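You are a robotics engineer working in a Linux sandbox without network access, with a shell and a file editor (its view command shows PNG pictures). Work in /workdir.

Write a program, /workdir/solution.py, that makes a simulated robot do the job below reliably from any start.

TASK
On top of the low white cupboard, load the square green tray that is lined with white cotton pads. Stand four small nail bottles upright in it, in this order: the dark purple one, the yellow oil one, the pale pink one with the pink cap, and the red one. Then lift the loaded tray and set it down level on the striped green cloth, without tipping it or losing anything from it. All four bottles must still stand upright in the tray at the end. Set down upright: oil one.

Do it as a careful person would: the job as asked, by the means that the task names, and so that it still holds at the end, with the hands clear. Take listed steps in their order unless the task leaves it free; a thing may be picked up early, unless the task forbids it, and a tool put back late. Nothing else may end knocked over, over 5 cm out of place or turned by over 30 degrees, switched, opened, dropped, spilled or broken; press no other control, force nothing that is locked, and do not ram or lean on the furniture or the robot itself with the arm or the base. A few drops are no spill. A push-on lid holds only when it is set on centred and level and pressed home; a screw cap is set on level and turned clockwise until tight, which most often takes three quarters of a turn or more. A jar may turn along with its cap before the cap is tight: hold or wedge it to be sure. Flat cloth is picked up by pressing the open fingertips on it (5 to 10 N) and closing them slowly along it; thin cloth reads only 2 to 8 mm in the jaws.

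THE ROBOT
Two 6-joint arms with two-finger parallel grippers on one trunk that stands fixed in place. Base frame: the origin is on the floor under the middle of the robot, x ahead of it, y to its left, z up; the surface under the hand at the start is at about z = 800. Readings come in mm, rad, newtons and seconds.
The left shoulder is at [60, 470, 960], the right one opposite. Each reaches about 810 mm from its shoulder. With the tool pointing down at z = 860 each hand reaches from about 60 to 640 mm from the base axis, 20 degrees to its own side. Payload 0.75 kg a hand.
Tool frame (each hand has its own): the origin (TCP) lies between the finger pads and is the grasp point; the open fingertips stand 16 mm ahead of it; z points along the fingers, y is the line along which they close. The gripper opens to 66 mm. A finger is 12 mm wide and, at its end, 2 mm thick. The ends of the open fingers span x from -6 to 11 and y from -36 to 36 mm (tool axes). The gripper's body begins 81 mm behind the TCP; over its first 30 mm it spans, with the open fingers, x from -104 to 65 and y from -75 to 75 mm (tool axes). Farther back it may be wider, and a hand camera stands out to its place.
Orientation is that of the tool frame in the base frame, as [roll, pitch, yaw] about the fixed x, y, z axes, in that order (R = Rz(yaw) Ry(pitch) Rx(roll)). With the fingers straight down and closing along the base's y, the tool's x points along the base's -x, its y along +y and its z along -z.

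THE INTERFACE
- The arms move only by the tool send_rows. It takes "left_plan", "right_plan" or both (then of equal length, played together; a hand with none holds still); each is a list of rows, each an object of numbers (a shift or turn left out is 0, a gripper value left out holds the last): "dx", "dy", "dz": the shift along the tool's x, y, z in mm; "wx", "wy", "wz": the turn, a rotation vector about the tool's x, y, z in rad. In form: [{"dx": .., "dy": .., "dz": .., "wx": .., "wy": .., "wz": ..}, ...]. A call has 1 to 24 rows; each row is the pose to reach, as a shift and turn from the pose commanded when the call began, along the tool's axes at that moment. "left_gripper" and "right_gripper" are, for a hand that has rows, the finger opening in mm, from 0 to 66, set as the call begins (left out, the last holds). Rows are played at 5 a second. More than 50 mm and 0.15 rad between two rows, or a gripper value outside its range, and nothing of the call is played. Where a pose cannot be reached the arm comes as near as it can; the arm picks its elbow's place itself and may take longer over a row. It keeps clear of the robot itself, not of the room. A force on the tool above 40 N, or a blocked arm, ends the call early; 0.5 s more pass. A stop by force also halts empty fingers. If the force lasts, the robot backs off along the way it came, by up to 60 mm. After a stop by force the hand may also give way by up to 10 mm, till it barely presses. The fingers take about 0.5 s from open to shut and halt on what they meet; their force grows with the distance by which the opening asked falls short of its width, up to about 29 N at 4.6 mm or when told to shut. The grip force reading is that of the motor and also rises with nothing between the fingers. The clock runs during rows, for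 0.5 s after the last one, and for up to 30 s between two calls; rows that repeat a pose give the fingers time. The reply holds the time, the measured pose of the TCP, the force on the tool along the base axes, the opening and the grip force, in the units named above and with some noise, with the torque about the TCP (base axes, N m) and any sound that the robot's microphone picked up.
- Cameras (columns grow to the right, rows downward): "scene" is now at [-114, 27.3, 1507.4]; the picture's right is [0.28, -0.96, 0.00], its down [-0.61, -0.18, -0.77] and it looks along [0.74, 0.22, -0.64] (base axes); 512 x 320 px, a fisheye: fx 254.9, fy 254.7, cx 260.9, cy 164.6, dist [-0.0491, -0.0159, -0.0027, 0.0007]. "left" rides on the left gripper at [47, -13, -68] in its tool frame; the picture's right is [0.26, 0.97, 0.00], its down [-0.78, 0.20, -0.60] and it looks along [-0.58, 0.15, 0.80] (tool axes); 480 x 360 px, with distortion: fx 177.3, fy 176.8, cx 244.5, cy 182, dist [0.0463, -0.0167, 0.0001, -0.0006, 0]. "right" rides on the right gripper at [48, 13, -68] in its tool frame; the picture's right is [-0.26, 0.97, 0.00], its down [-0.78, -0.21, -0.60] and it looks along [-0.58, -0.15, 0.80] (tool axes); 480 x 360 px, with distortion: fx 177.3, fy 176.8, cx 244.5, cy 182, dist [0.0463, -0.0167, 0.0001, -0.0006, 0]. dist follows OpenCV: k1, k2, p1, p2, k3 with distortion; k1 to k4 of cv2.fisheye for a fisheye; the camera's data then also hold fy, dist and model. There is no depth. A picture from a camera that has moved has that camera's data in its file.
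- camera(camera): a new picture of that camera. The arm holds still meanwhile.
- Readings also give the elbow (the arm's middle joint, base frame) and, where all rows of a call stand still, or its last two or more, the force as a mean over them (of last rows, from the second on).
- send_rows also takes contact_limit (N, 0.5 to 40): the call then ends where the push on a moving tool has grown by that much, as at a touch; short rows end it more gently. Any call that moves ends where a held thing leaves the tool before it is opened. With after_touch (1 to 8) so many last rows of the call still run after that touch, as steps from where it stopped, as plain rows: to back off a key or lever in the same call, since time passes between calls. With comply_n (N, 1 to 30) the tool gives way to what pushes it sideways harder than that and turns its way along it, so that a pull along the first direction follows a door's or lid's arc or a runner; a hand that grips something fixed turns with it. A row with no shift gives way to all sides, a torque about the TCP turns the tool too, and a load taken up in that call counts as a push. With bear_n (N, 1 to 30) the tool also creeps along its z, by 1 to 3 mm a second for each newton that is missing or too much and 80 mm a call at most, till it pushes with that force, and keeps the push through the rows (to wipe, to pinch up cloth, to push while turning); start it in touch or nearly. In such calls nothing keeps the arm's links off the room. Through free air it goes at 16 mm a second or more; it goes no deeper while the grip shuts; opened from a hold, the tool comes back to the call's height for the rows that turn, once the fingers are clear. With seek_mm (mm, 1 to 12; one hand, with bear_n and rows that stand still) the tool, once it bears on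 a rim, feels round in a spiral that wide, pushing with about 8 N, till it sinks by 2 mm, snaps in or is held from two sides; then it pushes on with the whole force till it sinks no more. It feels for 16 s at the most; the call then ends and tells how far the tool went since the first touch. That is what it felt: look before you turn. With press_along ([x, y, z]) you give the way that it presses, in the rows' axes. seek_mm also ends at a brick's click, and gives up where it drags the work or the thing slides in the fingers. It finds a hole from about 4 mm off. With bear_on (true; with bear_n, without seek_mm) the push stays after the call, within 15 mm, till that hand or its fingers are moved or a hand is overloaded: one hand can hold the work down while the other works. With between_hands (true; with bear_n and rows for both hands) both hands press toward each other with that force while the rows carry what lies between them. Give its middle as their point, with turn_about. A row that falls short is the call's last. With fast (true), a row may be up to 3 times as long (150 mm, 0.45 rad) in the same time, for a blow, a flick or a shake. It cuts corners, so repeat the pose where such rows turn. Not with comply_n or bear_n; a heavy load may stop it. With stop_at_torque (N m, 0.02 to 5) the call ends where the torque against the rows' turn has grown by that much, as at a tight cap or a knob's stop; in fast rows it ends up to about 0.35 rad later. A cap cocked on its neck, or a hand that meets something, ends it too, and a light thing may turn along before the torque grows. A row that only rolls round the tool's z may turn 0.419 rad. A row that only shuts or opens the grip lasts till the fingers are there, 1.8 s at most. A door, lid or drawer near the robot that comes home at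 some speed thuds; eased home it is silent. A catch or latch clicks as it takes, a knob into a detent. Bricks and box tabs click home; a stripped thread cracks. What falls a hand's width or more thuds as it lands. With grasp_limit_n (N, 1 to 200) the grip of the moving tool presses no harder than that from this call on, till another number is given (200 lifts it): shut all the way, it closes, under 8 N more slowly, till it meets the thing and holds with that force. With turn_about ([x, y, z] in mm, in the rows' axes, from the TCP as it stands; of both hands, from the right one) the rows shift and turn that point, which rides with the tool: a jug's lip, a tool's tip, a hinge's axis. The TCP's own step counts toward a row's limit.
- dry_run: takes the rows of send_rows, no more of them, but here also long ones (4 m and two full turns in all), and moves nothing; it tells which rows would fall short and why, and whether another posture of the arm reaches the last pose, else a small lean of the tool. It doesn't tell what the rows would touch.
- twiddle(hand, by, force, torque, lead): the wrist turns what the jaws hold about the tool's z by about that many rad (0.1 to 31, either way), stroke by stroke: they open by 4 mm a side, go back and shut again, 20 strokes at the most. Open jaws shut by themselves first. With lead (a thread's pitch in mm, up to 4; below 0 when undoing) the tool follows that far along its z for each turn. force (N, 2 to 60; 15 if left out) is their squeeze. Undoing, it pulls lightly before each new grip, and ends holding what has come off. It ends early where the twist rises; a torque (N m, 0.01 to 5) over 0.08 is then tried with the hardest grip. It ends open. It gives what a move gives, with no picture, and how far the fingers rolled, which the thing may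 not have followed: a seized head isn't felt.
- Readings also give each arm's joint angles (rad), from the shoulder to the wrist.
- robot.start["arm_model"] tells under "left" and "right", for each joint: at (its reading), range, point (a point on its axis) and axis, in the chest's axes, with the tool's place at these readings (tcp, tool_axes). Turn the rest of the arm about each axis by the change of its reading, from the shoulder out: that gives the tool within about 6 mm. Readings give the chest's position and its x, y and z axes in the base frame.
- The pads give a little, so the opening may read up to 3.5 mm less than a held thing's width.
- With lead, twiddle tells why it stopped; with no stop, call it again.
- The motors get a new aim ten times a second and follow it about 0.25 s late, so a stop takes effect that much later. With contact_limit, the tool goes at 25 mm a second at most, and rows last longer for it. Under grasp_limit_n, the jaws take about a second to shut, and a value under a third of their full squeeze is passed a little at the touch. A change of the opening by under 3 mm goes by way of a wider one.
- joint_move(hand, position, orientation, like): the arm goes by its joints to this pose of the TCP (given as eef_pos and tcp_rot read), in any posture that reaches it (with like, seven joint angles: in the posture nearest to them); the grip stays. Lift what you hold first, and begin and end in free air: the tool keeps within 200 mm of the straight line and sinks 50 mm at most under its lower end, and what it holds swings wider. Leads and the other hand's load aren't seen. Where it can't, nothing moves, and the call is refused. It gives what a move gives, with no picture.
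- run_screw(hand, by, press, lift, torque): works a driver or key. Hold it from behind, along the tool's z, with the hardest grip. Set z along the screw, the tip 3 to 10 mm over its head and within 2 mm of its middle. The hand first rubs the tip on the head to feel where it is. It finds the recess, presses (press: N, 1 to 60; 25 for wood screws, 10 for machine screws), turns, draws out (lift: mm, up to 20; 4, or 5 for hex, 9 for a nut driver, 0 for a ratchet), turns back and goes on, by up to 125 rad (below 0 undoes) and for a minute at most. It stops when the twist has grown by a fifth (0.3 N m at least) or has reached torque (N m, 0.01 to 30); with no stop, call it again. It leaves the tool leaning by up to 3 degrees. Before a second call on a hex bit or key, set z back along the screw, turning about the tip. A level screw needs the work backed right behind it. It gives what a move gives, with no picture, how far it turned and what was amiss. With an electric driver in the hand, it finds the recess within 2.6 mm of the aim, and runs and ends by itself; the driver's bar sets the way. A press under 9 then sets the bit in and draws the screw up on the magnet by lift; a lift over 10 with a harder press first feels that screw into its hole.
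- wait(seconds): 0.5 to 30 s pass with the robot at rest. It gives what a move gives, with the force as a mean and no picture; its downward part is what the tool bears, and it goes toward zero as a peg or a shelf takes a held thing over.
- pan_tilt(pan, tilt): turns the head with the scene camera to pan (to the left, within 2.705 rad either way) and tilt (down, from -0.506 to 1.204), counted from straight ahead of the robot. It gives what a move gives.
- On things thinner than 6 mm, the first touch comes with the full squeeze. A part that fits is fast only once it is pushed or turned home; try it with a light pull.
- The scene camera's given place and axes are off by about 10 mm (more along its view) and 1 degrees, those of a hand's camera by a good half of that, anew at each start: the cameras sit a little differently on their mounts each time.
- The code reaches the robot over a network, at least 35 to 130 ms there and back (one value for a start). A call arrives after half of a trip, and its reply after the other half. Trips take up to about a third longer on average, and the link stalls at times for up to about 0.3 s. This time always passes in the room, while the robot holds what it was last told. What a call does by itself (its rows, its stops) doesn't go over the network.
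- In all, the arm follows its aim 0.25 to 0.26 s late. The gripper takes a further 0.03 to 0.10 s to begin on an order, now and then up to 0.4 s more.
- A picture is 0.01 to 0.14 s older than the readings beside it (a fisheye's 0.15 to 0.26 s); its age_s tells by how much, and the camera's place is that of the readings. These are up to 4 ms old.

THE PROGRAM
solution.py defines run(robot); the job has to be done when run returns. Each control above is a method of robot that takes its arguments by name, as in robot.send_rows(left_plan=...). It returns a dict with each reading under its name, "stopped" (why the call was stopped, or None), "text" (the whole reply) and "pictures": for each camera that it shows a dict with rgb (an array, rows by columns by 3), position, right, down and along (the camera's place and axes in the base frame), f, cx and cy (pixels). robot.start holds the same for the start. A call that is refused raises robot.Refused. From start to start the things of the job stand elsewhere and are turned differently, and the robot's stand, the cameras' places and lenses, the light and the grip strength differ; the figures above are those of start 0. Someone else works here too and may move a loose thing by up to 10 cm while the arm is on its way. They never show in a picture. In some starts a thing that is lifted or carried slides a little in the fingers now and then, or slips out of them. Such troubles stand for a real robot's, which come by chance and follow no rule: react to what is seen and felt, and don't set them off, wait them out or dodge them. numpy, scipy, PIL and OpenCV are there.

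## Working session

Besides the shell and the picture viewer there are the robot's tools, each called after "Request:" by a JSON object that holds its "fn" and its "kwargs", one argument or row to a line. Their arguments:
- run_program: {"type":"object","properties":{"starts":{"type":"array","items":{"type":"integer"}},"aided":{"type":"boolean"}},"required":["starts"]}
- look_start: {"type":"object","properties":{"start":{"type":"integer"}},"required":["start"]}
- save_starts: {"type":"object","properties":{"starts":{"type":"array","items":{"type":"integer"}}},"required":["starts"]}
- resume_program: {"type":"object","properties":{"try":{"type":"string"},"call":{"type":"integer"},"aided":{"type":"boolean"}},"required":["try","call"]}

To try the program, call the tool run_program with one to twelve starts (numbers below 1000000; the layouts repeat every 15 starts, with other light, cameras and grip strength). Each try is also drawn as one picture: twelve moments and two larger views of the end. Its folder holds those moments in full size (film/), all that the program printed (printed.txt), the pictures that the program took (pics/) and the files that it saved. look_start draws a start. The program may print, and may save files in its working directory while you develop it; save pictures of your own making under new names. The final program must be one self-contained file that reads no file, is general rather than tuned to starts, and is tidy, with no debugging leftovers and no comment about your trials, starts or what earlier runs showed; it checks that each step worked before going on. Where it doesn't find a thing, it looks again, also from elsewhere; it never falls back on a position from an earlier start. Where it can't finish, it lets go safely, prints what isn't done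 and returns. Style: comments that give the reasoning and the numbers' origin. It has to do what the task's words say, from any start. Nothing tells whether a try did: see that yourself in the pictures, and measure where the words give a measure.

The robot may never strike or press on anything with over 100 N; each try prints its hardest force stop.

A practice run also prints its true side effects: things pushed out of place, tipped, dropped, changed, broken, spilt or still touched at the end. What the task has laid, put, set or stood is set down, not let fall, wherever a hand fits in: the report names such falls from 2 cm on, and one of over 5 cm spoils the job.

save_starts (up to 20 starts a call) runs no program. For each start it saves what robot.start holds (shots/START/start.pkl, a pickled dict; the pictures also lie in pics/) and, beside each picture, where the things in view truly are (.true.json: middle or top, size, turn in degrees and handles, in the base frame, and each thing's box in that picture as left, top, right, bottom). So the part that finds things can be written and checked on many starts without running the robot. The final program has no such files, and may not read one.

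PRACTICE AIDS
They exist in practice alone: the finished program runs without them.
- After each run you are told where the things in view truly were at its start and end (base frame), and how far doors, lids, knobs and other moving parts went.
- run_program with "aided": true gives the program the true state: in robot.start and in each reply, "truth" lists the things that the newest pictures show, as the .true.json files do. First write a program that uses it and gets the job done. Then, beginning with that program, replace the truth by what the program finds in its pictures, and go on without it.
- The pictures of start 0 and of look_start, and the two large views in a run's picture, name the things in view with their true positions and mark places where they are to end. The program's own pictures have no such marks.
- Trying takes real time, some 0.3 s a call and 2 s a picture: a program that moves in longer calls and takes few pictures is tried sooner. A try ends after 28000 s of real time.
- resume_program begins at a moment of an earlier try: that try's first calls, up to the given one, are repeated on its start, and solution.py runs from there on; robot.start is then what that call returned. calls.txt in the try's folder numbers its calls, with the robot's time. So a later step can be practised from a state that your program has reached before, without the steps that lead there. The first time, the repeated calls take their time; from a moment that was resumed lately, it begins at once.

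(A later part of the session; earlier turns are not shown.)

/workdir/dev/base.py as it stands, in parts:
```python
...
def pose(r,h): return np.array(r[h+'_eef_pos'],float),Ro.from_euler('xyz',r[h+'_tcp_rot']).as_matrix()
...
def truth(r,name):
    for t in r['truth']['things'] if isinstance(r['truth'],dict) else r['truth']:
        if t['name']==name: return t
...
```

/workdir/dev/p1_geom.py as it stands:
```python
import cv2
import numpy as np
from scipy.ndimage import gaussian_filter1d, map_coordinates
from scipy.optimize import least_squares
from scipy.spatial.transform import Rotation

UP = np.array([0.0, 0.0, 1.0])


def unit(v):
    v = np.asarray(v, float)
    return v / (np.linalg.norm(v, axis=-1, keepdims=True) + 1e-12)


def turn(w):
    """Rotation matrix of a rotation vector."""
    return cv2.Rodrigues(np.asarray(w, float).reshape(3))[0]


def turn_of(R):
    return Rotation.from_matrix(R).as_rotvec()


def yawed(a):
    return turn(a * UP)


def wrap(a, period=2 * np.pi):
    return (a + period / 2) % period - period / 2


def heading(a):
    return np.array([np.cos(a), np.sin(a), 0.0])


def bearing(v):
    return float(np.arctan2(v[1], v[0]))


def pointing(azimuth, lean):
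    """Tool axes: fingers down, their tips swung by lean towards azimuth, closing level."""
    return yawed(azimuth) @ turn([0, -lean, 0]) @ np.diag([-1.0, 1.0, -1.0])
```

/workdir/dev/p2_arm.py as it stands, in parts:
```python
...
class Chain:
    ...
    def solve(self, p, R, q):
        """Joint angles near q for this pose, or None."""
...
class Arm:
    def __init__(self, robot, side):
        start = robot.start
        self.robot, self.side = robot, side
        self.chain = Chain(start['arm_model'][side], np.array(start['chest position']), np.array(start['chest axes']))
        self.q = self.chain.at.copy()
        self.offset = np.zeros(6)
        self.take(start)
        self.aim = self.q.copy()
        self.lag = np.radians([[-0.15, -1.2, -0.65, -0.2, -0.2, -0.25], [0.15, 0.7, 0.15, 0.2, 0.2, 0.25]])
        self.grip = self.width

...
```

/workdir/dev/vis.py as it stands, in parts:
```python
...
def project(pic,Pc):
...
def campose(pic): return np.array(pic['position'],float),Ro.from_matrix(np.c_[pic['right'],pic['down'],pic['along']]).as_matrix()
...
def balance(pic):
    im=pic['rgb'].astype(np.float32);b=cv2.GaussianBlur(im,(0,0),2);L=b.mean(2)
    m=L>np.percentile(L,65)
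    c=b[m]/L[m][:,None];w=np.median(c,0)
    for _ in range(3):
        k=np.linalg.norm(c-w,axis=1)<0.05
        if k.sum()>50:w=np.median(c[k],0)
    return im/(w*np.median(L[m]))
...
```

```bash
cd /workdir/dev; python3 - <<'E'
import pickle,glob
from base import *;from vis import *
st,log=pickle.load(open(sorted(glob.glob('../runs/*_start2'))[-1]+'/log.pkl','rb'))
ims=[]
for n,k,r in log:
    if n=='send_rows':p,R=pose(r,'right')
    if n=='camera':
        pic=r['pictures']['left'];c,Rc=campose(pic)
        im=cv2.resize((np.clip(balance(pic),0,1)**.45*255).astype(np.uint8)[40:300,130:370,::-1],None,fx=2,fy=2,interpolation=cv2.INTER_CUBIC)
        for P in [(0,0,0),(47,13,-66),(65,0,-81),(65,0,-111),(-104,0,-81),(0,75,-81),(0,-75,-81),(0,0,-200)]:
            u=project(pic,(p+R@np.array(P)-c)@Rc);cv2.circle(im,tuple(np.round((u-[130,40])*2).astype(int)),2,(0,0,255),-1)
        ims.append(im)
cv2.imwrite('../view/a.png',np.hstack(ims))
E
```

```text
(no output)
```

View /workdir/view/a.png

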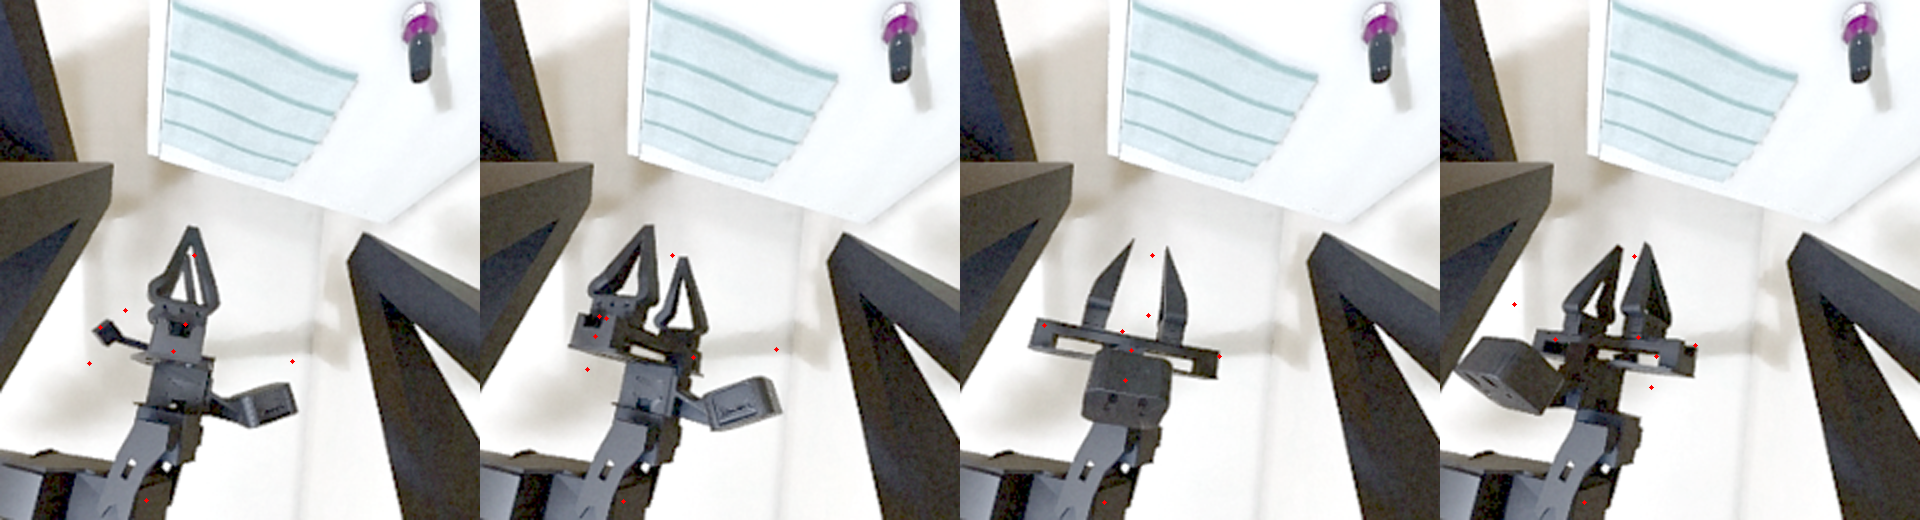

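```bash
cd /workdir/dev
cat > p3_view.py <<'E'
from p2_arm import *
#--
TRAY_HALF, TRAY_HIGH = 65.0, 12.0
FINGER = np.array([[15.6, 16.2, -15.0], [10.4, 0.0, 16.0], [0.0, 0.0, 16.0], [-14.5, 3.9, -25.0]])
FINGER_BULK = np.array([[25.0, 3.0, -27.0], [26.0, 18.0, -29.0], [28.5, 4.0, -36.0], [28.5, 19.0, -36.0],
                        [27.0, 4.0, -46.0], [27.0, 20.0, -46.0], [-24.0, 5.0, -45.0], [-24.0, 20.0, -45.0],
                        [0.0, 5.0, -70.0], [0.0, 22.0, -70.0]])
SIDES = np.array([[1.0, 0, 0], [0, 1.0, 0], [-1.0, 0, 0], [0, -1.0, 0]])


def sample(image, uv):
    if image.ndim == 3:
        return np.stack([sample(image[..., k], uv) for k in range(3)], -1)
    return map_coordinates(image, [uv[..., 1], uv[..., 0]], order=1, mode='nearest')


def fingers(points, width):
    """Points of one finger, placed on both at this opening."""
    one = points + [0, width / 2, 0]
    return one, one * [1, -1, 1]


class View:
    def __init__(self, picture, hand=None):
        self.picture, self.hand = picture, hand
        rgb = picture['rgb'].astype(np.float32)
        self.size = np.array(rgb.shape[1::-1])
        soft = cv2.GaussianBlur(rgb, (0, 0), 2)[::3, ::3].reshape(-1, 3)
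        light = soft.mean(1)
        bright = light >= np.percentile(light, 65)
        tint = soft[bright] / (light[bright, None] + 1e-3)
        white = np.median(tint, 0)
        for _ in range(3):
            near = np.linalg.norm(tint - white, axis=1) < 0.05
            white = np.median(tint[near], 0) if near.sum() > 20 else white
        self.rgb = (rgb / (white * np.median(light[bright]) + 1e-3)).astype(np.float32)
        self.light = cv2.GaussianBlur(self.rgb.mean(2), (0, 0), 0.7)
        self.teal = cv2.GaussianBlur(self.rgb[..., 1] - self.rgb[..., 0], (0, 0), 0.6)
        self.given = (np.array(picture['position'], float),
                      Rotation.from_matrix(np.c_[picture['right'], picture['down'], picture['along']]).as_matrix())
        if hand:
            self.width = hand.width
            R = self.given[1] @ hand.mount_R.T
            q = hand.chain.solve(self.given[0] - R @ hand.mount_p, R, hand.q)
            self.q = hand.q.copy() if q is None else q
        self.update()

    def update(self):
        """Takes the camera's place, and the part of the picture that the fingers leave free, from the calibration."""
        self.free = np.ones(self.light.shape, np.uint8)
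        if not self.hand:
            self.place, self.axes = self.given
            return
        self.place, self.axes = self.hand.camera(self.q)
        p, R = self.hand.camera_on_tool()
        for points in fingers(np.vstack([FINGER, FINGER_BULK]), self.width):
            hull = cv2.convexHull(np.clip(self.lens((points - p) @ R, 30.0), -3000, 3000).astype(np.int32))
            cv2.fillConvexPoly(self.free, hull, 0)
        self.free = cv2.erode(self.free, np.ones((5, 5), np.uint8))

    def lens(self, points, far=2.0):
        """Pixels of points given in the camera's axes."""
        c, d = self.picture, self.picture['dist']
        xy = points[..., :2] / np.maximum(points[..., 2:], 1.0)
        x, y = xy[..., 0], xy[..., 1]
        r2 = x * x + y * y
        if c['model'] == 'fisheye':
            r = np.sqrt(r2) + 1e-9
            t2 = np.arctan(r) ** 2
            k = np.sqrt(t2) * (1 + t2 * (d[0] + t2 * (d[1] + t2 * (d[2] + t2 * d[3])))) / r
            u, v = x * k, y * k
        else:
            r2 = np.minimum(r2, 3.2)        # the picture's corners; beyond them the polynomial folds back
            k = 1 + r2 * (d[0] + r2 * (d[1] + r2 * d[4]))
            u = x * k + 2 * d[2] * x * y + d[3] * (r2 + 2 * x * x)
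            v = y * k + 2 * d[3] * x * y + d[2] * (r2 + 2 * y * y)
        return np.stack([c['f'] * u + c['cx'], c['fy'] * v + c['cy']], -1)

    def pixels(self, points):
        return self.lens((points - self.place) @ self.axes)

    def shows(self, uv):
        inside = ((uv > 2) & (uv < self.size - 3)).all(-1)
        i = np.clip(np.round(uv), 0, self.size - 1).astype(int)
        return inside & (self.free[i[..., 1], i[..., 0]] > 0)

    def edges(self, image, uv, normal, span, rate):
        """Seeks, within span pixels along each normal, the best place where image falls.
        rate(before, fall, after) scores the places. Gives the pixels found and their scores."""
        s = np.arange(-span - 3, span + 3.01, 0.25)
        along = normal[:, ::-1] * [1, -1]
        line = uv[:, None] + s[:, None] * normal[:, None]
        profile = np.mean([sample(image, line + k * along[:, None]) for k in (-1, 0, 1)], 0)
        fall = -4 * gaussian_filter1d(profile, 2, axis=1, order=1)
        peak = (np.abs(s) <= span) & (fall >= np.roll(fall, 1, 1)) & (fall >= np.roll(fall, -1, 1))
        score = np.where(peak, rate(np.roll(profile, 10, 1), fall, np.roll(profile, -10, 1)), -1)
        row, i = np.arange(len(uv)), np.clip(score.argmax(1), 1, len(s) - 2)
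        a, b, c = fall[row, i - 1], fall[row, i], fall[row, i + 1]
        at = s[i] + 0.25 * np.clip((a - c) / (2 * (a - 2 * b + c) - 1e-9), -1, 1)
        return uv + at[:, None] * normal, score[row, i]


def normals(uv, ahead):
    """Unit vectors across the picture's lines from uv to ahead."""
    t = unit(ahead - uv)
    return np.stack([t[..., 1], -t[..., 0]], -1)


class Hand(Arm):
    def __init__(self, robot, side):
        super().__init__(robot, side)
        picture = robot.start['pictures'][side]
        self.mount_p = self.read_R.T @ (picture['position'] - self.read_p)
        self.mount_R = self.read_R.T @ Rotation.from_matrix(
            np.c_[picture['right'], picture['down'], picture['along']]).as_matrix()
        self.mount = np.zeros(6)
        self.mount_seen = None

    def camera_on_tool(self, mount=None):
        mount = self.mount if mount is None else mount
        return self.mount_p + mount[:3], turn(mount[3:]) @ self.mount_R

    def camera(self, q, offset=None, mount=None):
        p, R = self.chain.pose(q + (self.offset if offset is None else offset))
        cp, cR = self.camera_on_tool(mount)
        return p + R @ cp, R @ cR

    def look(self):
        return View(self.robot.camera(camera=self.side)['pictures'][self.side], self)


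MOUNT_SPREAD = np.array([7.0, 7.0, 7.0, 0.01, 0.01, 0.01])


def finger_outline(width):
    points, tangents = [], []
    for sign, corners in zip((1, -1), fingers(FINGER, width)):
        for k, part in enumerate((np.linspace(0.1, 0.9, 14), np.linspace(0.3, 0.7, 5), np.linspace(0.1, 0.9, 14))):
            points.append(corners[k] + part[:, None] * (corners[k + 1] - corners[k]))
            tangents.append(np.tile(sign * unit(corners[k + 1] - corners[k]), (len(part), 1)))
    return np.vstack(points), np.vstack(tangents)


def fit_mount(hand, views):
    """Finds where the camera truly sits from the outline of the black fingertips. True if it did."""
    def seen(view, points, mount):
        p, R = hand.camera_on_tool(mount)
        return view.lens((points - p) @ R)

    def outward(view, points, tangents, mount):
        uv = seen(view, points, mount)
        return uv, -normals(uv, seen(view, points + 0.1 * tangents, mount))

    shifts = np.stack(np.meshgrid(*[np.arange(-21, 22, 2.0)] * 3), -1).reshape(-1, 1, 3)
    score = 0
    for view in views:
        points, tangents = (a[::2] for a in finger_outline(view.width))
        _, normal = outward(view, points, tangents, np.zeros(6))
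        uv = seen(view, points - shifts, np.zeros(6))
        image = np.minimum(cv2.GaussianBlur(view.light, (0, 0), 2), 0.6)
        score = score + (sample(image, uv + 3 * normal) - sample(image, uv - 3 * normal)).sum(1)
    mount = np.r_[shifts[score.argmax(), 0], 0, 0, 0]
    for span in (8, 4, 2):
        found = []
        for view in views:
            points, tangents = finger_outline(view.width)
            uv, normal = outward(view, points, tangents, mount)
            uv, score = view.edges(-view.light, uv, normal, span, lambda a, fall, b: fall * (a > -0.4))
            ok = score > 0.05
            found.append((view, points[ok], uv[ok], normal[ok]))

        def misses(x):
            return np.concatenate([((seen(v, p, x) - uv) * n).sum(1) for v, p, uv, n in found] + [0.5 * x / MOUNT_SPREAD])
        fit = least_squares(misses, mount, loss='soft_l1', f_scale=0.4, x_scale=MOUNT_SPREAD)
        mount = fit.x
    if (np.abs(fit.fun[:-6]) < 0.8).sum() < 0.6 * len(views) * len(finger_outline(0)[0]):
        return False
    hand.mount = mount
    # The edges' errors are alike along an edge: count them as one pixel each, though they scatter by a tenth.
    hand.mount_seen = mount, np.linalg.cholesky(fit.jac.T @ fit.jac).T
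    return True


class TrayFit:
    """The tray's pose (middle of its underside, axes) in one view."""

    def __init__(self, view, p, R, spans=(8, 4, 2.5), spread=(20, 20, 2, 0.01, 0.01, 0.1)):
        self.view, self.p, self.R, self.good = view, p, R, False
        self.counts, self.expected = np.zeros(4, int), 0
        p0, R0, x = p, R, np.zeros(6)
        spread = np.array(spread, float)
        for span in spans:
            points, tangents, side = self.outline()
            uv = view.pixels(self.p + points @ self.R.T)
            normal = normals(uv, view.pixels(self.p + (points + tangents) @ self.R.T))
            normal *= np.sign(((uv - view.pixels(self.p + points @ self.R.T * 0.9 + self.R[:, 2] * (0.1 * points[:, 2:]))) * normal).sum(1))[:, None]
            self.expected = int(view.shows(uv).sum())
            uv, score = view.edges(view.teal, uv, normal, span, lambda a, fall, b: fall - 0.3 * np.abs(b))
            ok = (score > 0.012) & view.shows(uv) & (sample(view.light, uv + 3 * normal) > 0.25)
            if ok.sum() < 12:
                return
            points, uv, normal, side = points[ok], uv[ok], normal[ok], side[ok]

            def misses(x):
                seen = view.pixels(p0 + x[:3] + points @ (turn(x[3:]) @ R0).T)
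                return np.r_[((seen - uv) * normal).sum(1), x / spread]

            def loss(z):
                # Cauchy's loss for the edges, a plain square for the expected pose.
                t = 1 + z * np.r_[np.ones(len(uv)), np.zeros(6)]
                return np.array([np.r_[np.log(t[:-6]), z[-6:]], 1 / t, np.r_[-1 / t[:-6] ** 2, np.zeros(6)]])
            fit = least_squares(misses, x, loss=loss, f_scale=span / 6, x_scale=[1, 1, 1, 0.01, 0.01, 0.01], max_nfev=30)
            x = fit.x
            self.p, self.R = p0 + x[:3], turn(x[3:]) @ R0
        ok = np.abs(fit.fun[:-6]) < 1.0
        self.points, self.uv, self.normal = points[ok], uv[ok], normal[ok]
        self.counts = np.bincount(side[ok], minlength=4)
        self.good = min(self.counts[::2].sum(), self.counts[1::2].sum()) >= 10 and ok.sum() >= 0.45 * self.expected

    def outline(self):
        """Points on the tray's outline: a wall's foot where its outer face shows, else its top."""
        eye = self.R.T @ (self.view.place - self.p)
        s = np.linspace(-60, 60, 40)[:, None]
        points = [TRAY_HALF * n + s * np.cross(UP, n) + UP * (0 if eye @ n > TRAY_HALF else TRAY_HIGH) for n in SIDES]
        return np.vstack(points), np.repeat(np.cross(UP, SIDES), len(s), 0), np.repeat(np.arange(4), len(s))


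MAP_X, MAP_Y = np.arange(150, 760, 3.0), np.arange(-600, 400, 3.0)


def from_above(views, z, value):
    """Maps value(rgb) on the level z. Gives the map and where any view shows it."""
    grid = np.stack(np.meshgrid(MAP_X, MAP_Y, [z], indexing='ij'), -1)[:, :, 0]
    total, weight = 0, 0
    for view in views:
        uv = view.pixels(grid).astype(np.float32)
        rgb = cv2.remap(cv2.GaussianBlur(view.rgb, (0, 0), 0.8), uv[..., 0], uv[..., 1], cv2.INTER_LINEAR)
        away = np.linalg.norm(grid - view.place, axis=-1)
        w = view.shows(uv) * (view.place[2] - z) / away ** 3 * (away < 6 * (view.place[2] - z))
        total, weight = total + w * value(rgb), weight + w
    return (total / (weight + 1e-12)).astype(np.float32), (weight > 0).astype(np.float32)


def tealness(rgb):
    """How much greener than red; nothing where blue is lacking too, as in leaf green."""
    r, g, b = np.moveaxis(rgb, -1, 0)
    return np.clip(np.minimum(g - r, 1.5 * (b - r)) / (g + r + 0.15), 0, 0.2)


def match(image, seen, pattern, half, least_seen):
    """The best place and turn of a square pattern(u, v) -> (value, weight) by correlation over the seen part."""
    s = np.arange(-int(half * 1.42 / 3), int(half * 1.42 / 3) + 1) * 3.0
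    x, y = np.meshgrid(s, s, indexing='ij')
    best = (-1, None, None)
    for a in np.radians(np.arange(0, 90, 5)):
        value, weight = (np.float32(t) for t in pattern(np.abs(x * np.cos(a) + y * np.sin(a)), np.abs(y * np.cos(a) - x * np.sin(a))))
        weight /= weight.sum()

        def mean(picture, kernel):
            return cv2.filter2D(picture * seen, -1, kernel * weight, borderType=cv2.BORDER_CONSTANT)
        n = np.maximum(mean(1, 1), 1e-3)
        mi, mv = mean(image, 1) / n, mean(1, value) / n
        spread = (np.maximum(mean(image * image, 1) / n - mi * mi, 0) + 1e-4) * (np.maximum(mean(1, value * value) / n - mv * mv, 0) + 1e-3)
        score = (mean(image, value) / n - mi * mv) / np.sqrt(spread) * n ** 0.3 * (n > least_seen)
        i, j = np.unravel_index(score.argmax(), score.shape)
        if score[i, j] > best[0]:
            best = (score[i, j], np.array([MAP_X[i], MAP_Y[j], 0]), a)
    return best


def tray_pattern(u, v):
    """A green frame and cross round four white pads, on a ground that isn't green."""
    far, near = np.maximum(u, v), np.minimum(u, v)
    return (far < 67) & ((far > 55) | (near < 5)), (far < 78) & ~((near > 4) & (near < 11) & (far < 55))


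def seek_tray(views, table):
    score, p, a = match(*from_above(views, table + 6, tealness), tray_pattern, 78, 0.3)
    return (p + table * UP, yawed(a), score) if score > 0.35 else None


OFFSET_SPREAD = np.radians([1.5, 1.0, 1.0, 3.0, 1.2, 1.5])


def calibrate(hands, groups, table):
    """Finds the joints' offsets and the cameras' mounts under which the tray lies still and level in each group of fits.
    Gives the table's height."""
    groups = [g for g in groups if g]
    start = [np.r_[h.offset, h.mount] for h in hands] + [[table]]
    start += [np.r_[g[-1].p[:2], bearing(g[-1].R[:, 0])] for g in groups]
    scale = np.r_[np.tile(np.r_[OFFSET_SPREAD, MOUNT_SPREAD], len(hands)), 5, np.tile([5, 5, 0.02], len(groups))]
    n = 12 * len(hands)

    def misses(x):
        out = [[(x[n] - table) / 5]]
        for k, hand in enumerate(hands):
            out += [x[12 * k:12 * k + 6] / OFFSET_SPREAD, hand.mount_seen[1] @ (x[12 * k + 6:12 * k + 12] - hand.mount_seen[0])]
        for (px, py, a), group in zip(x[n + 1:].reshape(-1, 3), groups):
            for fit in group:
                k = 12 * hands.index(fit.view.hand)
                place, axes = fit.view.hand.camera(fit.view.q, x[k:k + 6], x[k + 6:k + 12])
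                R = yawed(a - wrap(a - bearing(fit.R[:, 0]), np.pi / 2) * 0 + np.round((bearing(fit.R[:, 0]) - a) / (np.pi / 2)) * np.pi / 2)
                seen = fit.view.lens((fit.points[::3] @ R.T + [px, py, x[n]] - place) @ axes)
                out.append(((seen - fit.uv[::3]) * fit.normal[::3]).sum(1) / 1.2)
        return np.concatenate(out)
    fit = least_squares(misses, np.concatenate(start), x_scale=scale, loss='soft_l1', f_scale=2.0, max_nfev=15)
    for k, hand in enumerate(hands):
        hand.offset, hand.mount = fit.x[12 * k:12 * k + 6], fit.x[12 * k + 6:12 * k + 12]
    trays = [(np.array([px, py, fit.x[n]]), yawed(a)) for px, py, a in fit.x[n + 1:].reshape(-1, 3)]
    return fit.x[n], trays, np.sqrt(np.mean(fit.fun ** 2)) * 1.2
E
cat > an5.py <<'E'
from p3_view import *
import pickle,time,base
np.set_printoptions(precision=2,suppress=True,linewidth=200)
class Rb:pass
ims=[]
for s in [1,2,3,4,5,8]:
    st,LOG=pickle.load(open(f'../runs/004_start{s}/log.pkl','rb'));rb=Rb();rb.start=st
    H={h:Hand(rb,h) for h in ('right','left')};tr=base.truth(st,'cotton pad tray');g=[];t0=time.time()
    for h,hand in H.items():
        V=[]
        for w,r in zip([66,44,22,0],[r for r in LOG if r['tag']=='finger' and h in r['pictures']]):
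            hand.width=w;V.append(View(r['pictures'][h],hand))
        print(s,h,fit_mount(hand,V[:2]),hand.mount[:3],np.degrees(hand.mount[3:]),time.time()-t0)
        for v in V:
            v.update()
            if s in(2,8):
                im=(np.clip(v.rgb,0,1)**.6*220).astype(np.uint8)[...,::-1].copy();cv2.drawContours(im,cv2.findContours(v.free,cv2.RETR_LIST,cv2.CHAIN_APPROX_NONE)[0],-1,(0,0,255),1);ims.append(im)
        hand.width=66
        for r in [r for r in LOG if r['tag']=='tray' and h in r['pictures']][:5]:
            v=View(r['pictures'][h],hand);t=seek_tray([v],800)
            f=TrayFit(v,*t[:2],spans=(12,6,3,2.5),spread=(20,20,15,.06,.06,.1))
            print('   ',round(t[2],2),f.good,f.counts,f.expected,end='')
            if f.good:g.append(f)
        print()
    t0=time.time();print(calibrate(list(H.values()),[g],800)[1:][0][0][0],tr['centre'],time.time()-t0)
    for h,hand in H.items():print('  ',np.degrees(hand.offset),hand.mount[:3],np.degrees(hand.mount[3:]))
cv2.imwrite('../view/a.png',cv2.resize(np.vstack([np.hstack(ims[i:i+4]) for i in range(0,16,4)]),None,fx=.7,fy=.7,interpolation=cv2.INTER_AREA))
E
python3 an5.py
```

```text
1 right True [-1.69  9.97 -0.19] [ 0.32  0.6  -0.09] 0.23239779472351074
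    0.81 True [28 40 38 40] 160    0.79 True [35 39 40 38] 160    0.8 True [33 40 34 40] 160    0.77 True [33 37 34 40] 160    0.79 True [32 37 17 40] 155
1 left True [ 3.27 -4.08 -6.68] [ 0.03 -0.03 -0.03] 3.043534755706787
    0.75 True [40 40 37 38] 155    0.72 True [40 40 34 40] 154    0.69 True [40 37 38 40] 155    0.77 True [40 39 40 39] 158    0.66 True [40 40 40 40] 160
[440.85 -10.72 801.42] [439.0, -11.0, 806.0] 0.4690210819244385
   [ 0.47 -0.16 -0.06 -1.7  -0.05  0.46] [-1.65 10.95  0.46] [0.88 0.34 0.24]
   [ 0.05 -0.29  0.68 -1.48 -0.81 -0.48] [ 3.75 -3.21 -6.79] [ 0.48 -0.29  0.23]
2 right True [ 1.24 -1.54 -9.84] [ 0.35  0.17 -0.44] 0.1593637466430664
    0.76 True [40 40 40 40] 160    0.78 True [40 40 40 40] 160    0.72 True [40 40 40 40] 160    0.54 True [40 39 34 38] 152    0.68 True [40 40 40 36] 160
2 left True [-4.    0.31 -1.99] [ 0.5   0.06 -0.82] 2.949702739715576
    0.85 True [40 30 32 32] 134    0.88 True [40 40 40 40] 160    0.88 True [40 40 40 38] 158    0.87 True [40 40 40 38] 158    0.87 True [40 30 30 37] 137
[412.45  -6.41 798.7 ] [411.0, -8.0, 806.0] 0.4837067127227783
   [-1.   -0.48  0.33  3.14 -0.85 -0.57] [ 1.88 -1.88 -9.75] [ 0.12 -0.26 -0.51]
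   [-0.08  0.08  0.22 -1.    0.17  0.28] [-3.71  0.48 -1.82] [ 0.69 -0.22 -0.85]
3 right True [ 3.57 -0.94 -1.95] [0.48 0.18 0.28] 0.16640901565551758
    0.77 True [40 40 39 40] 159    0.7 True [40 40 40 40] 160    0.78 True [40 40 40 40] 160    0.76 True [40 40 31 40] 150    0.77 True [40 40 40 40] 160
3 left True [3.37 3.64 4.39] [-0.84 -0.01  0.04] 3.0066235065460205
    0.68 True [40 40 40 40] 160    0.81 True [40 40 40 40] 160    0.73 True [40 38 39 40] 157    0.55 True [40 40 40 40] 160    0.65 True [40 37 40 40] 157
[419.12 -21.59 800.13] [415.0, -26.0, 806.0] 0.45850276947021484
   [ 0.54  0.03 -0.54 -0.51 -1.13  0.63] [ 2.88 -0.3  -1.52] [0.53 0.06 0.37]
   [-1.25 -0.56  0.    3.12 -0.25 -0.41] [4.19 3.63 1.67] [-0.78 -0.02  0.1 ]
4 right True [-2.34  3.76 -4.35] [ 0.05 -0.06  0.36] 0.15674066543579102
    0.6 True [40 35 28 26] 138    0.66 True [40 33 34 40] 147    0.61 True [38 40 38 40] 157    0.77 True [40 35 32 32] 139    0.68 True [40 37 40 40] 159
4 left True [ 5.55  3.23 -0.4 ] [-0.45 -0.33 -0.01] 3.004079818725586
    0.81 True [40 40 38 40] 160    0.81 True [40 33 32 40] 144    0.82 True [40 40 40 40] 160    0.8 True [40 39 39 40] 158    0.77 True [40 35 37 34] 145
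[354.66 -57.81 797.97] [355.0, -62.0, 806.0] 0.4475061893463135
   [-0.75  0.09 -0.42  3.23  0.06 -1.8 ] [-1.08  3.21 -3.62] [-0.25 -1.11  0.19]
   [-0.44 -0.64  1.01 -0.35  0.64 -0.37] [ 5.85  3.23 -0.13] [-0.45 -0.61 -0.01]
5 right True [-1.03  0.28  3.02] [0.82 0.05 0.37] 0.17464971542358398
    0.68 True [40 28 29 40] 137    0.67 True [40 35 36 39] 151    0.62 True [34 34  8 40] 155    0.54 True [39 39 12 40] 155    0.61 True [40 40 21 40] 160
5 left True [-0.83  3.31  1.26] [-0.43  0.05 -0.25] 2.9710006713867188
    0.77 True [33 32 40 40] 145    0.76 True [40 40 40 40] 160    0.77 True [39 37 40 40] 157    0.77 True [31 25 40 40] 136    0.73 True [22 27 36 40] 125
[425.56 -21.87 800.77] [431.0, -25.0, 806.0] 0.472916841506958
   [ 1.01 -0.09 -0.02 -1.78  0.45  0.5 ] [-1.04  0.42  3.28] [ 0.85 -0.02  0.4 ]
   [ 2.04 -0.23  0.07 -3.81 -0.58  1.24] [-0.58  2.84  1.36] [-0.68 -0.19 -0.41]
8 right True [-2.51 -2.78 -7.75] [0.12 0.12 0.73] 0.1549992561340332
    0.62 True [31 40 38 40] 160    0.63 True [39 28 21 40] 135    0.68 True [39 34 31 40] 144    0.68 True [40 40 34 40] 154    0.61 True [29 38 35 40] 148
8 left True [13.24  1.09 -6.98] [ 0.   -0.14 -0.63] 2.9238171577453613
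    0.73 True [40 38 40 40] 158    0.73 True [40 40 40 40] 160    0.74 True [40 40 40 40] 160    0.73 True [38 40 40 40] 160    0.78 True [40 40 40 40] 160
[411.4  -27.42 800.36] [408.0, -24.0, 806.0] 0.4943056106567383
   [-0.02 -0.12 -0.01 -0.82 -0.58  0.57] [-2.13 -2.73 -7.03] [ 0.09 -0.38  0.79]
   [-0.9  -0.01 -0.11  2.09 -0.2  -0.22] [13.24  1.27 -7.16] [ 0.14 -0.09 -0.6 ]
```

View /workdir/view/a.png

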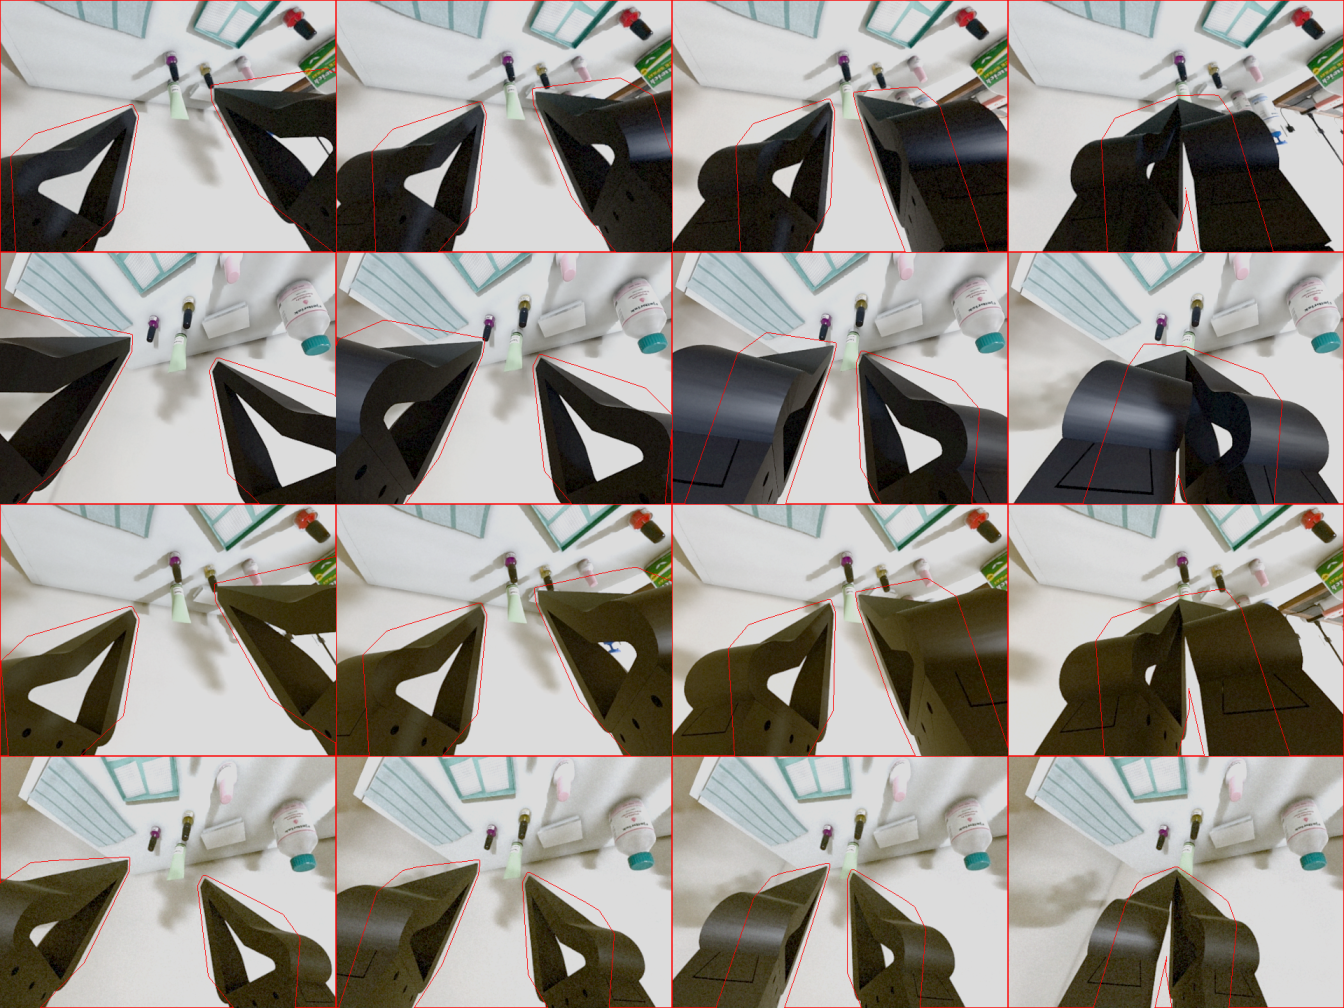

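```bash
cd /workdir; ls dev runs; cat dev/p1_geom.py; cat dev/p2_arm.py
```

```text
dev:
__pycache__
an1.pkl
an1.py
an2.py
an3.py
an4.py
an5.py
base.py
p1_geom.py
p2_arm.py
p3_view.py
plot.py
spy.py
vis.py

runs:
002_start7
003_start0
004_start1
004_start2
004_start3
004_start4
004_start5
004_start8
005_start0
006_start0
007_start2
import cv2
import numpy as np
from scipy.ndimage import gaussian_filter1d, map_coordinates
from scipy.optimize import least_squares
from scipy.spatial.transform import Rotation

UP = np.array([0.0, 0.0, 1.0])


def unit(v):
    v = np.asarray(v, float)
    return v / (np.linalg.norm(v, axis=-1, keepdims=True) + 1e-12)


def turn(w):
    """Rotation matrix of a rotation vector."""
    return cv2.Rodrigues(np.asarray(w, float).reshape(3))[0]


def turn_of(R):
    return Rotation.from_matrix(R).as_rotvec()


def yawed(a):
    return turn(a * UP)


def wrap(a, period=2 * np.pi):
    return (a + period / 2) % period - period / 2


def heading(a):
    return np.array([np.cos(a), np.sin(a), 0.0])


def bearing(v):
    return float(np.arctan2(v[1], v[0]))


def pointing(azimuth, lean):
    """Tool axes: fingers down, their tips swung by lean towards azimuth, closing level."""
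    return yawed(azimuth) @ turn([0, -lean, 0]) @ np.diag([-1.0, 1.0, -1.0])
from p1_geom import *
#--
JOINTS = [0, 1, 3, 4, 5, 6]     # the third of the seven readings is no joint


class Halt(Exception):
    """The job can't go on."""


class Chain:
    """An arm's kinematics from robot.start['arm_model']."""

    def __init__(self, model, chest, axes):
        self.at = np.array(model['at'])[JOINTS]
        self.range = np.array(model['range'])[JOINTS]
        self.axes = unit(np.array(model['axis'])[JOINTS] @ axes)
        self.points = np.array(model['point'])[JOINTS] @ axes + chest
        self.tcp = np.array(model['tcp']) @ axes + chest
        self.tool = Rotation.from_matrix((np.array(model['tool_axes']) @ axes).T).as_matrix()
        self.shoulder = self.points[1]
        self.hand_length = np.linalg.norm(self.tcp - self.points[4])
        self.full_reach = np.linalg.norm(self.points[2] - self.points[1]) + np.linalg.norm(self.points[4] - self.points[2])

    def frames(self, q):
        """The TCP's place and axes, and each joint's axis and point."""
        R, t = np.eye(3), np.zeros(3)
        axes, points = np.empty((6, 3)), np.empty((6, 3))
        for j in range(6):
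            axes[j], points[j] = R @ self.axes[j], R @ self.points[j] + t
            R = R @ turn(self.axes[j] * (q[j] - self.at[j]))
            t = points[j] - R @ self.points[j]
        return R @ self.tcp + t, R @ self.tool, axes, points

    def pose(self, q):
        return self.frames(q)[:2]

    def jacobian(self, q):
        p, _, axes, points = self.frames(q)
        return np.vstack([np.cross(axes, p - points).T, axes.T])

    def solve(self, p, R, q):
        """Joint angles near q for this pose, or None."""
        q = np.array(q, float)
        for _ in range(60):
            now, axes_now, axes, points = self.frames(q)
            miss = np.r_[p - now, 200 * turn_of(R @ axes_now.T)]
            if miss @ miss < 1e-4:
                return q
            J = np.vstack([np.cross(axes, now - points).T, 200 * axes.T])
            step = J.T @ np.linalg.solve(J @ J.T + 9 * np.eye(6), miss)
            q = np.clip(q + step * min(1.0, 0.3 / (np.abs(step).max() + 1e-12)), *self.range.T)
        return None

    def slack(self, p, R):
        """How far (mm) the wrist is from the stretched arm's."""
        return self.full_reach - np.linalg.norm(p - self.hand_length * R[:, 2] - self.shoulder)


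class Arm:
    def __init__(self, robot, side):
        start = robot.start
        self.robot, self.side = robot, side
        self.chain = Chain(start['arm_model'][side], np.array(start['chest position']), np.array(start['chest axes']))
        self.q = self.chain.at.copy()
        self.offset = np.zeros(6)
        self.take(start)
        self.aim = self.q.copy()
        self.lag = np.radians([[-0.15, -1.2, -0.65, -0.2, -0.2, -0.25], [0.15, 0.7, 0.15, 0.2, 0.2, 0.25]])
        self.grip = self.width

    def take(self, reply):
        s = self.side
        self.read_p = np.array(reply[s + '_eef_pos'], float)
        self.read_R = Rotation.from_euler('xyz', reply[s + '_tcp_rot']).as_matrix()
        joints = np.array(reply[s + '_joint angles'])[JOINTS]
        q = self.chain.solve(self.read_p, self.read_R, joints)
        self.q = joints if q is None else q
        self.width = reply[s + '_grip_width']
        self.force = np.array(reply[s + '_force'])
        self.moment = np.array(reply[s + '_moment'])
        self.reply = reply

    def pose(self):
        return self.chain.pose(self.q + self.offset)

    def play(self, aims, grip=None, **options):
        p0, R0 = self.chain.pose(self.aim)
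        rows = []
        for q in aims:
            p, R = self.chain.pose(q)
            rows.append(dict(zip(('dx', 'dy', 'dz', 'wx', 'wy', 'wz'), map(float, np.r_[R0.T @ (p - p0), turn_of(R0.T @ R)]))))
        if grip is not None:
            self.grip = options[self.side + '_gripper'] = float(grip)
        reply = self.robot.send_rows(**{self.side + '_plan': rows}, **options)
        self.take(reply)
        self.aim = self.q.copy() if reply['stopped'] else np.array(aims[-1])
        return reply

    def path(self, p, R, step):
        p0, R0 = self.pose()
        w = turn_of(R @ R0.T)
        n = int(np.ceil(max(np.linalg.norm(p - p0) / step, np.linalg.norm(w) / min(0.1, step / 150), 1)))
        q, out = self.q + self.offset, []
        for k in range(1, n + 1):
            q = self.chain.solve(p0 + (p - p0) * k / n, turn(w * k / n) @ R0, q)
            if q is None:
                raise Halt('the %s arm cannot reach %s' % (self.side, np.round(p)))
            out.append(q - self.offset)
        return out

    def follow(self, path, grip=None, learn=True, **options):
        rest = self.lag.mean(0)
        aims, before = [], self.q
        way = np.zeros(6)
        for q in path:
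            moved = q - before
            way = np.where(np.abs(moved) > np.radians(0.03), np.sign(moved), way)
            lead = np.where(way > 0, self.lag[1], np.where(way < 0, self.lag[0], rest))
            if not aims:
                aims.append(before + lead)
            aims.append(q + lead)
            before = q
        aims += [aims[-1]] * 2 + [path[-1] + rest]
        while aims:
            part, aims = aims[:24], aims[24:]
            reply = self.play(part, grip, **options)
            grip = None
            if reply['stopped']:
                return reply
        if learn:
            short = path[-1] - self.q
            for j in np.flatnonzero(way):
                self.lag[int(way[j] > 0), j] += 0.6 * np.clip(short[j], -0.008, 0.008)
        return reply

    def move(self, p, R=None, step=30.0, within=None, grip=None, **options):
        p = np.asarray(p, float)
        R = self.pose()[1] if R is None else R
        reply = self.follow(self.path(p, R, step), grip, **options)
        for _ in range(3):
            if reply['stopped'] or within is None or np.linalg.norm(self.pose()[0] - p) < within:
                break
            reply = self.follow(self.path(p, R, step), **options)
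        return reply

    def hold(self, rows=2, grip=None, **options):
        return self.play([self.aim] * rows, grip, **options)
```

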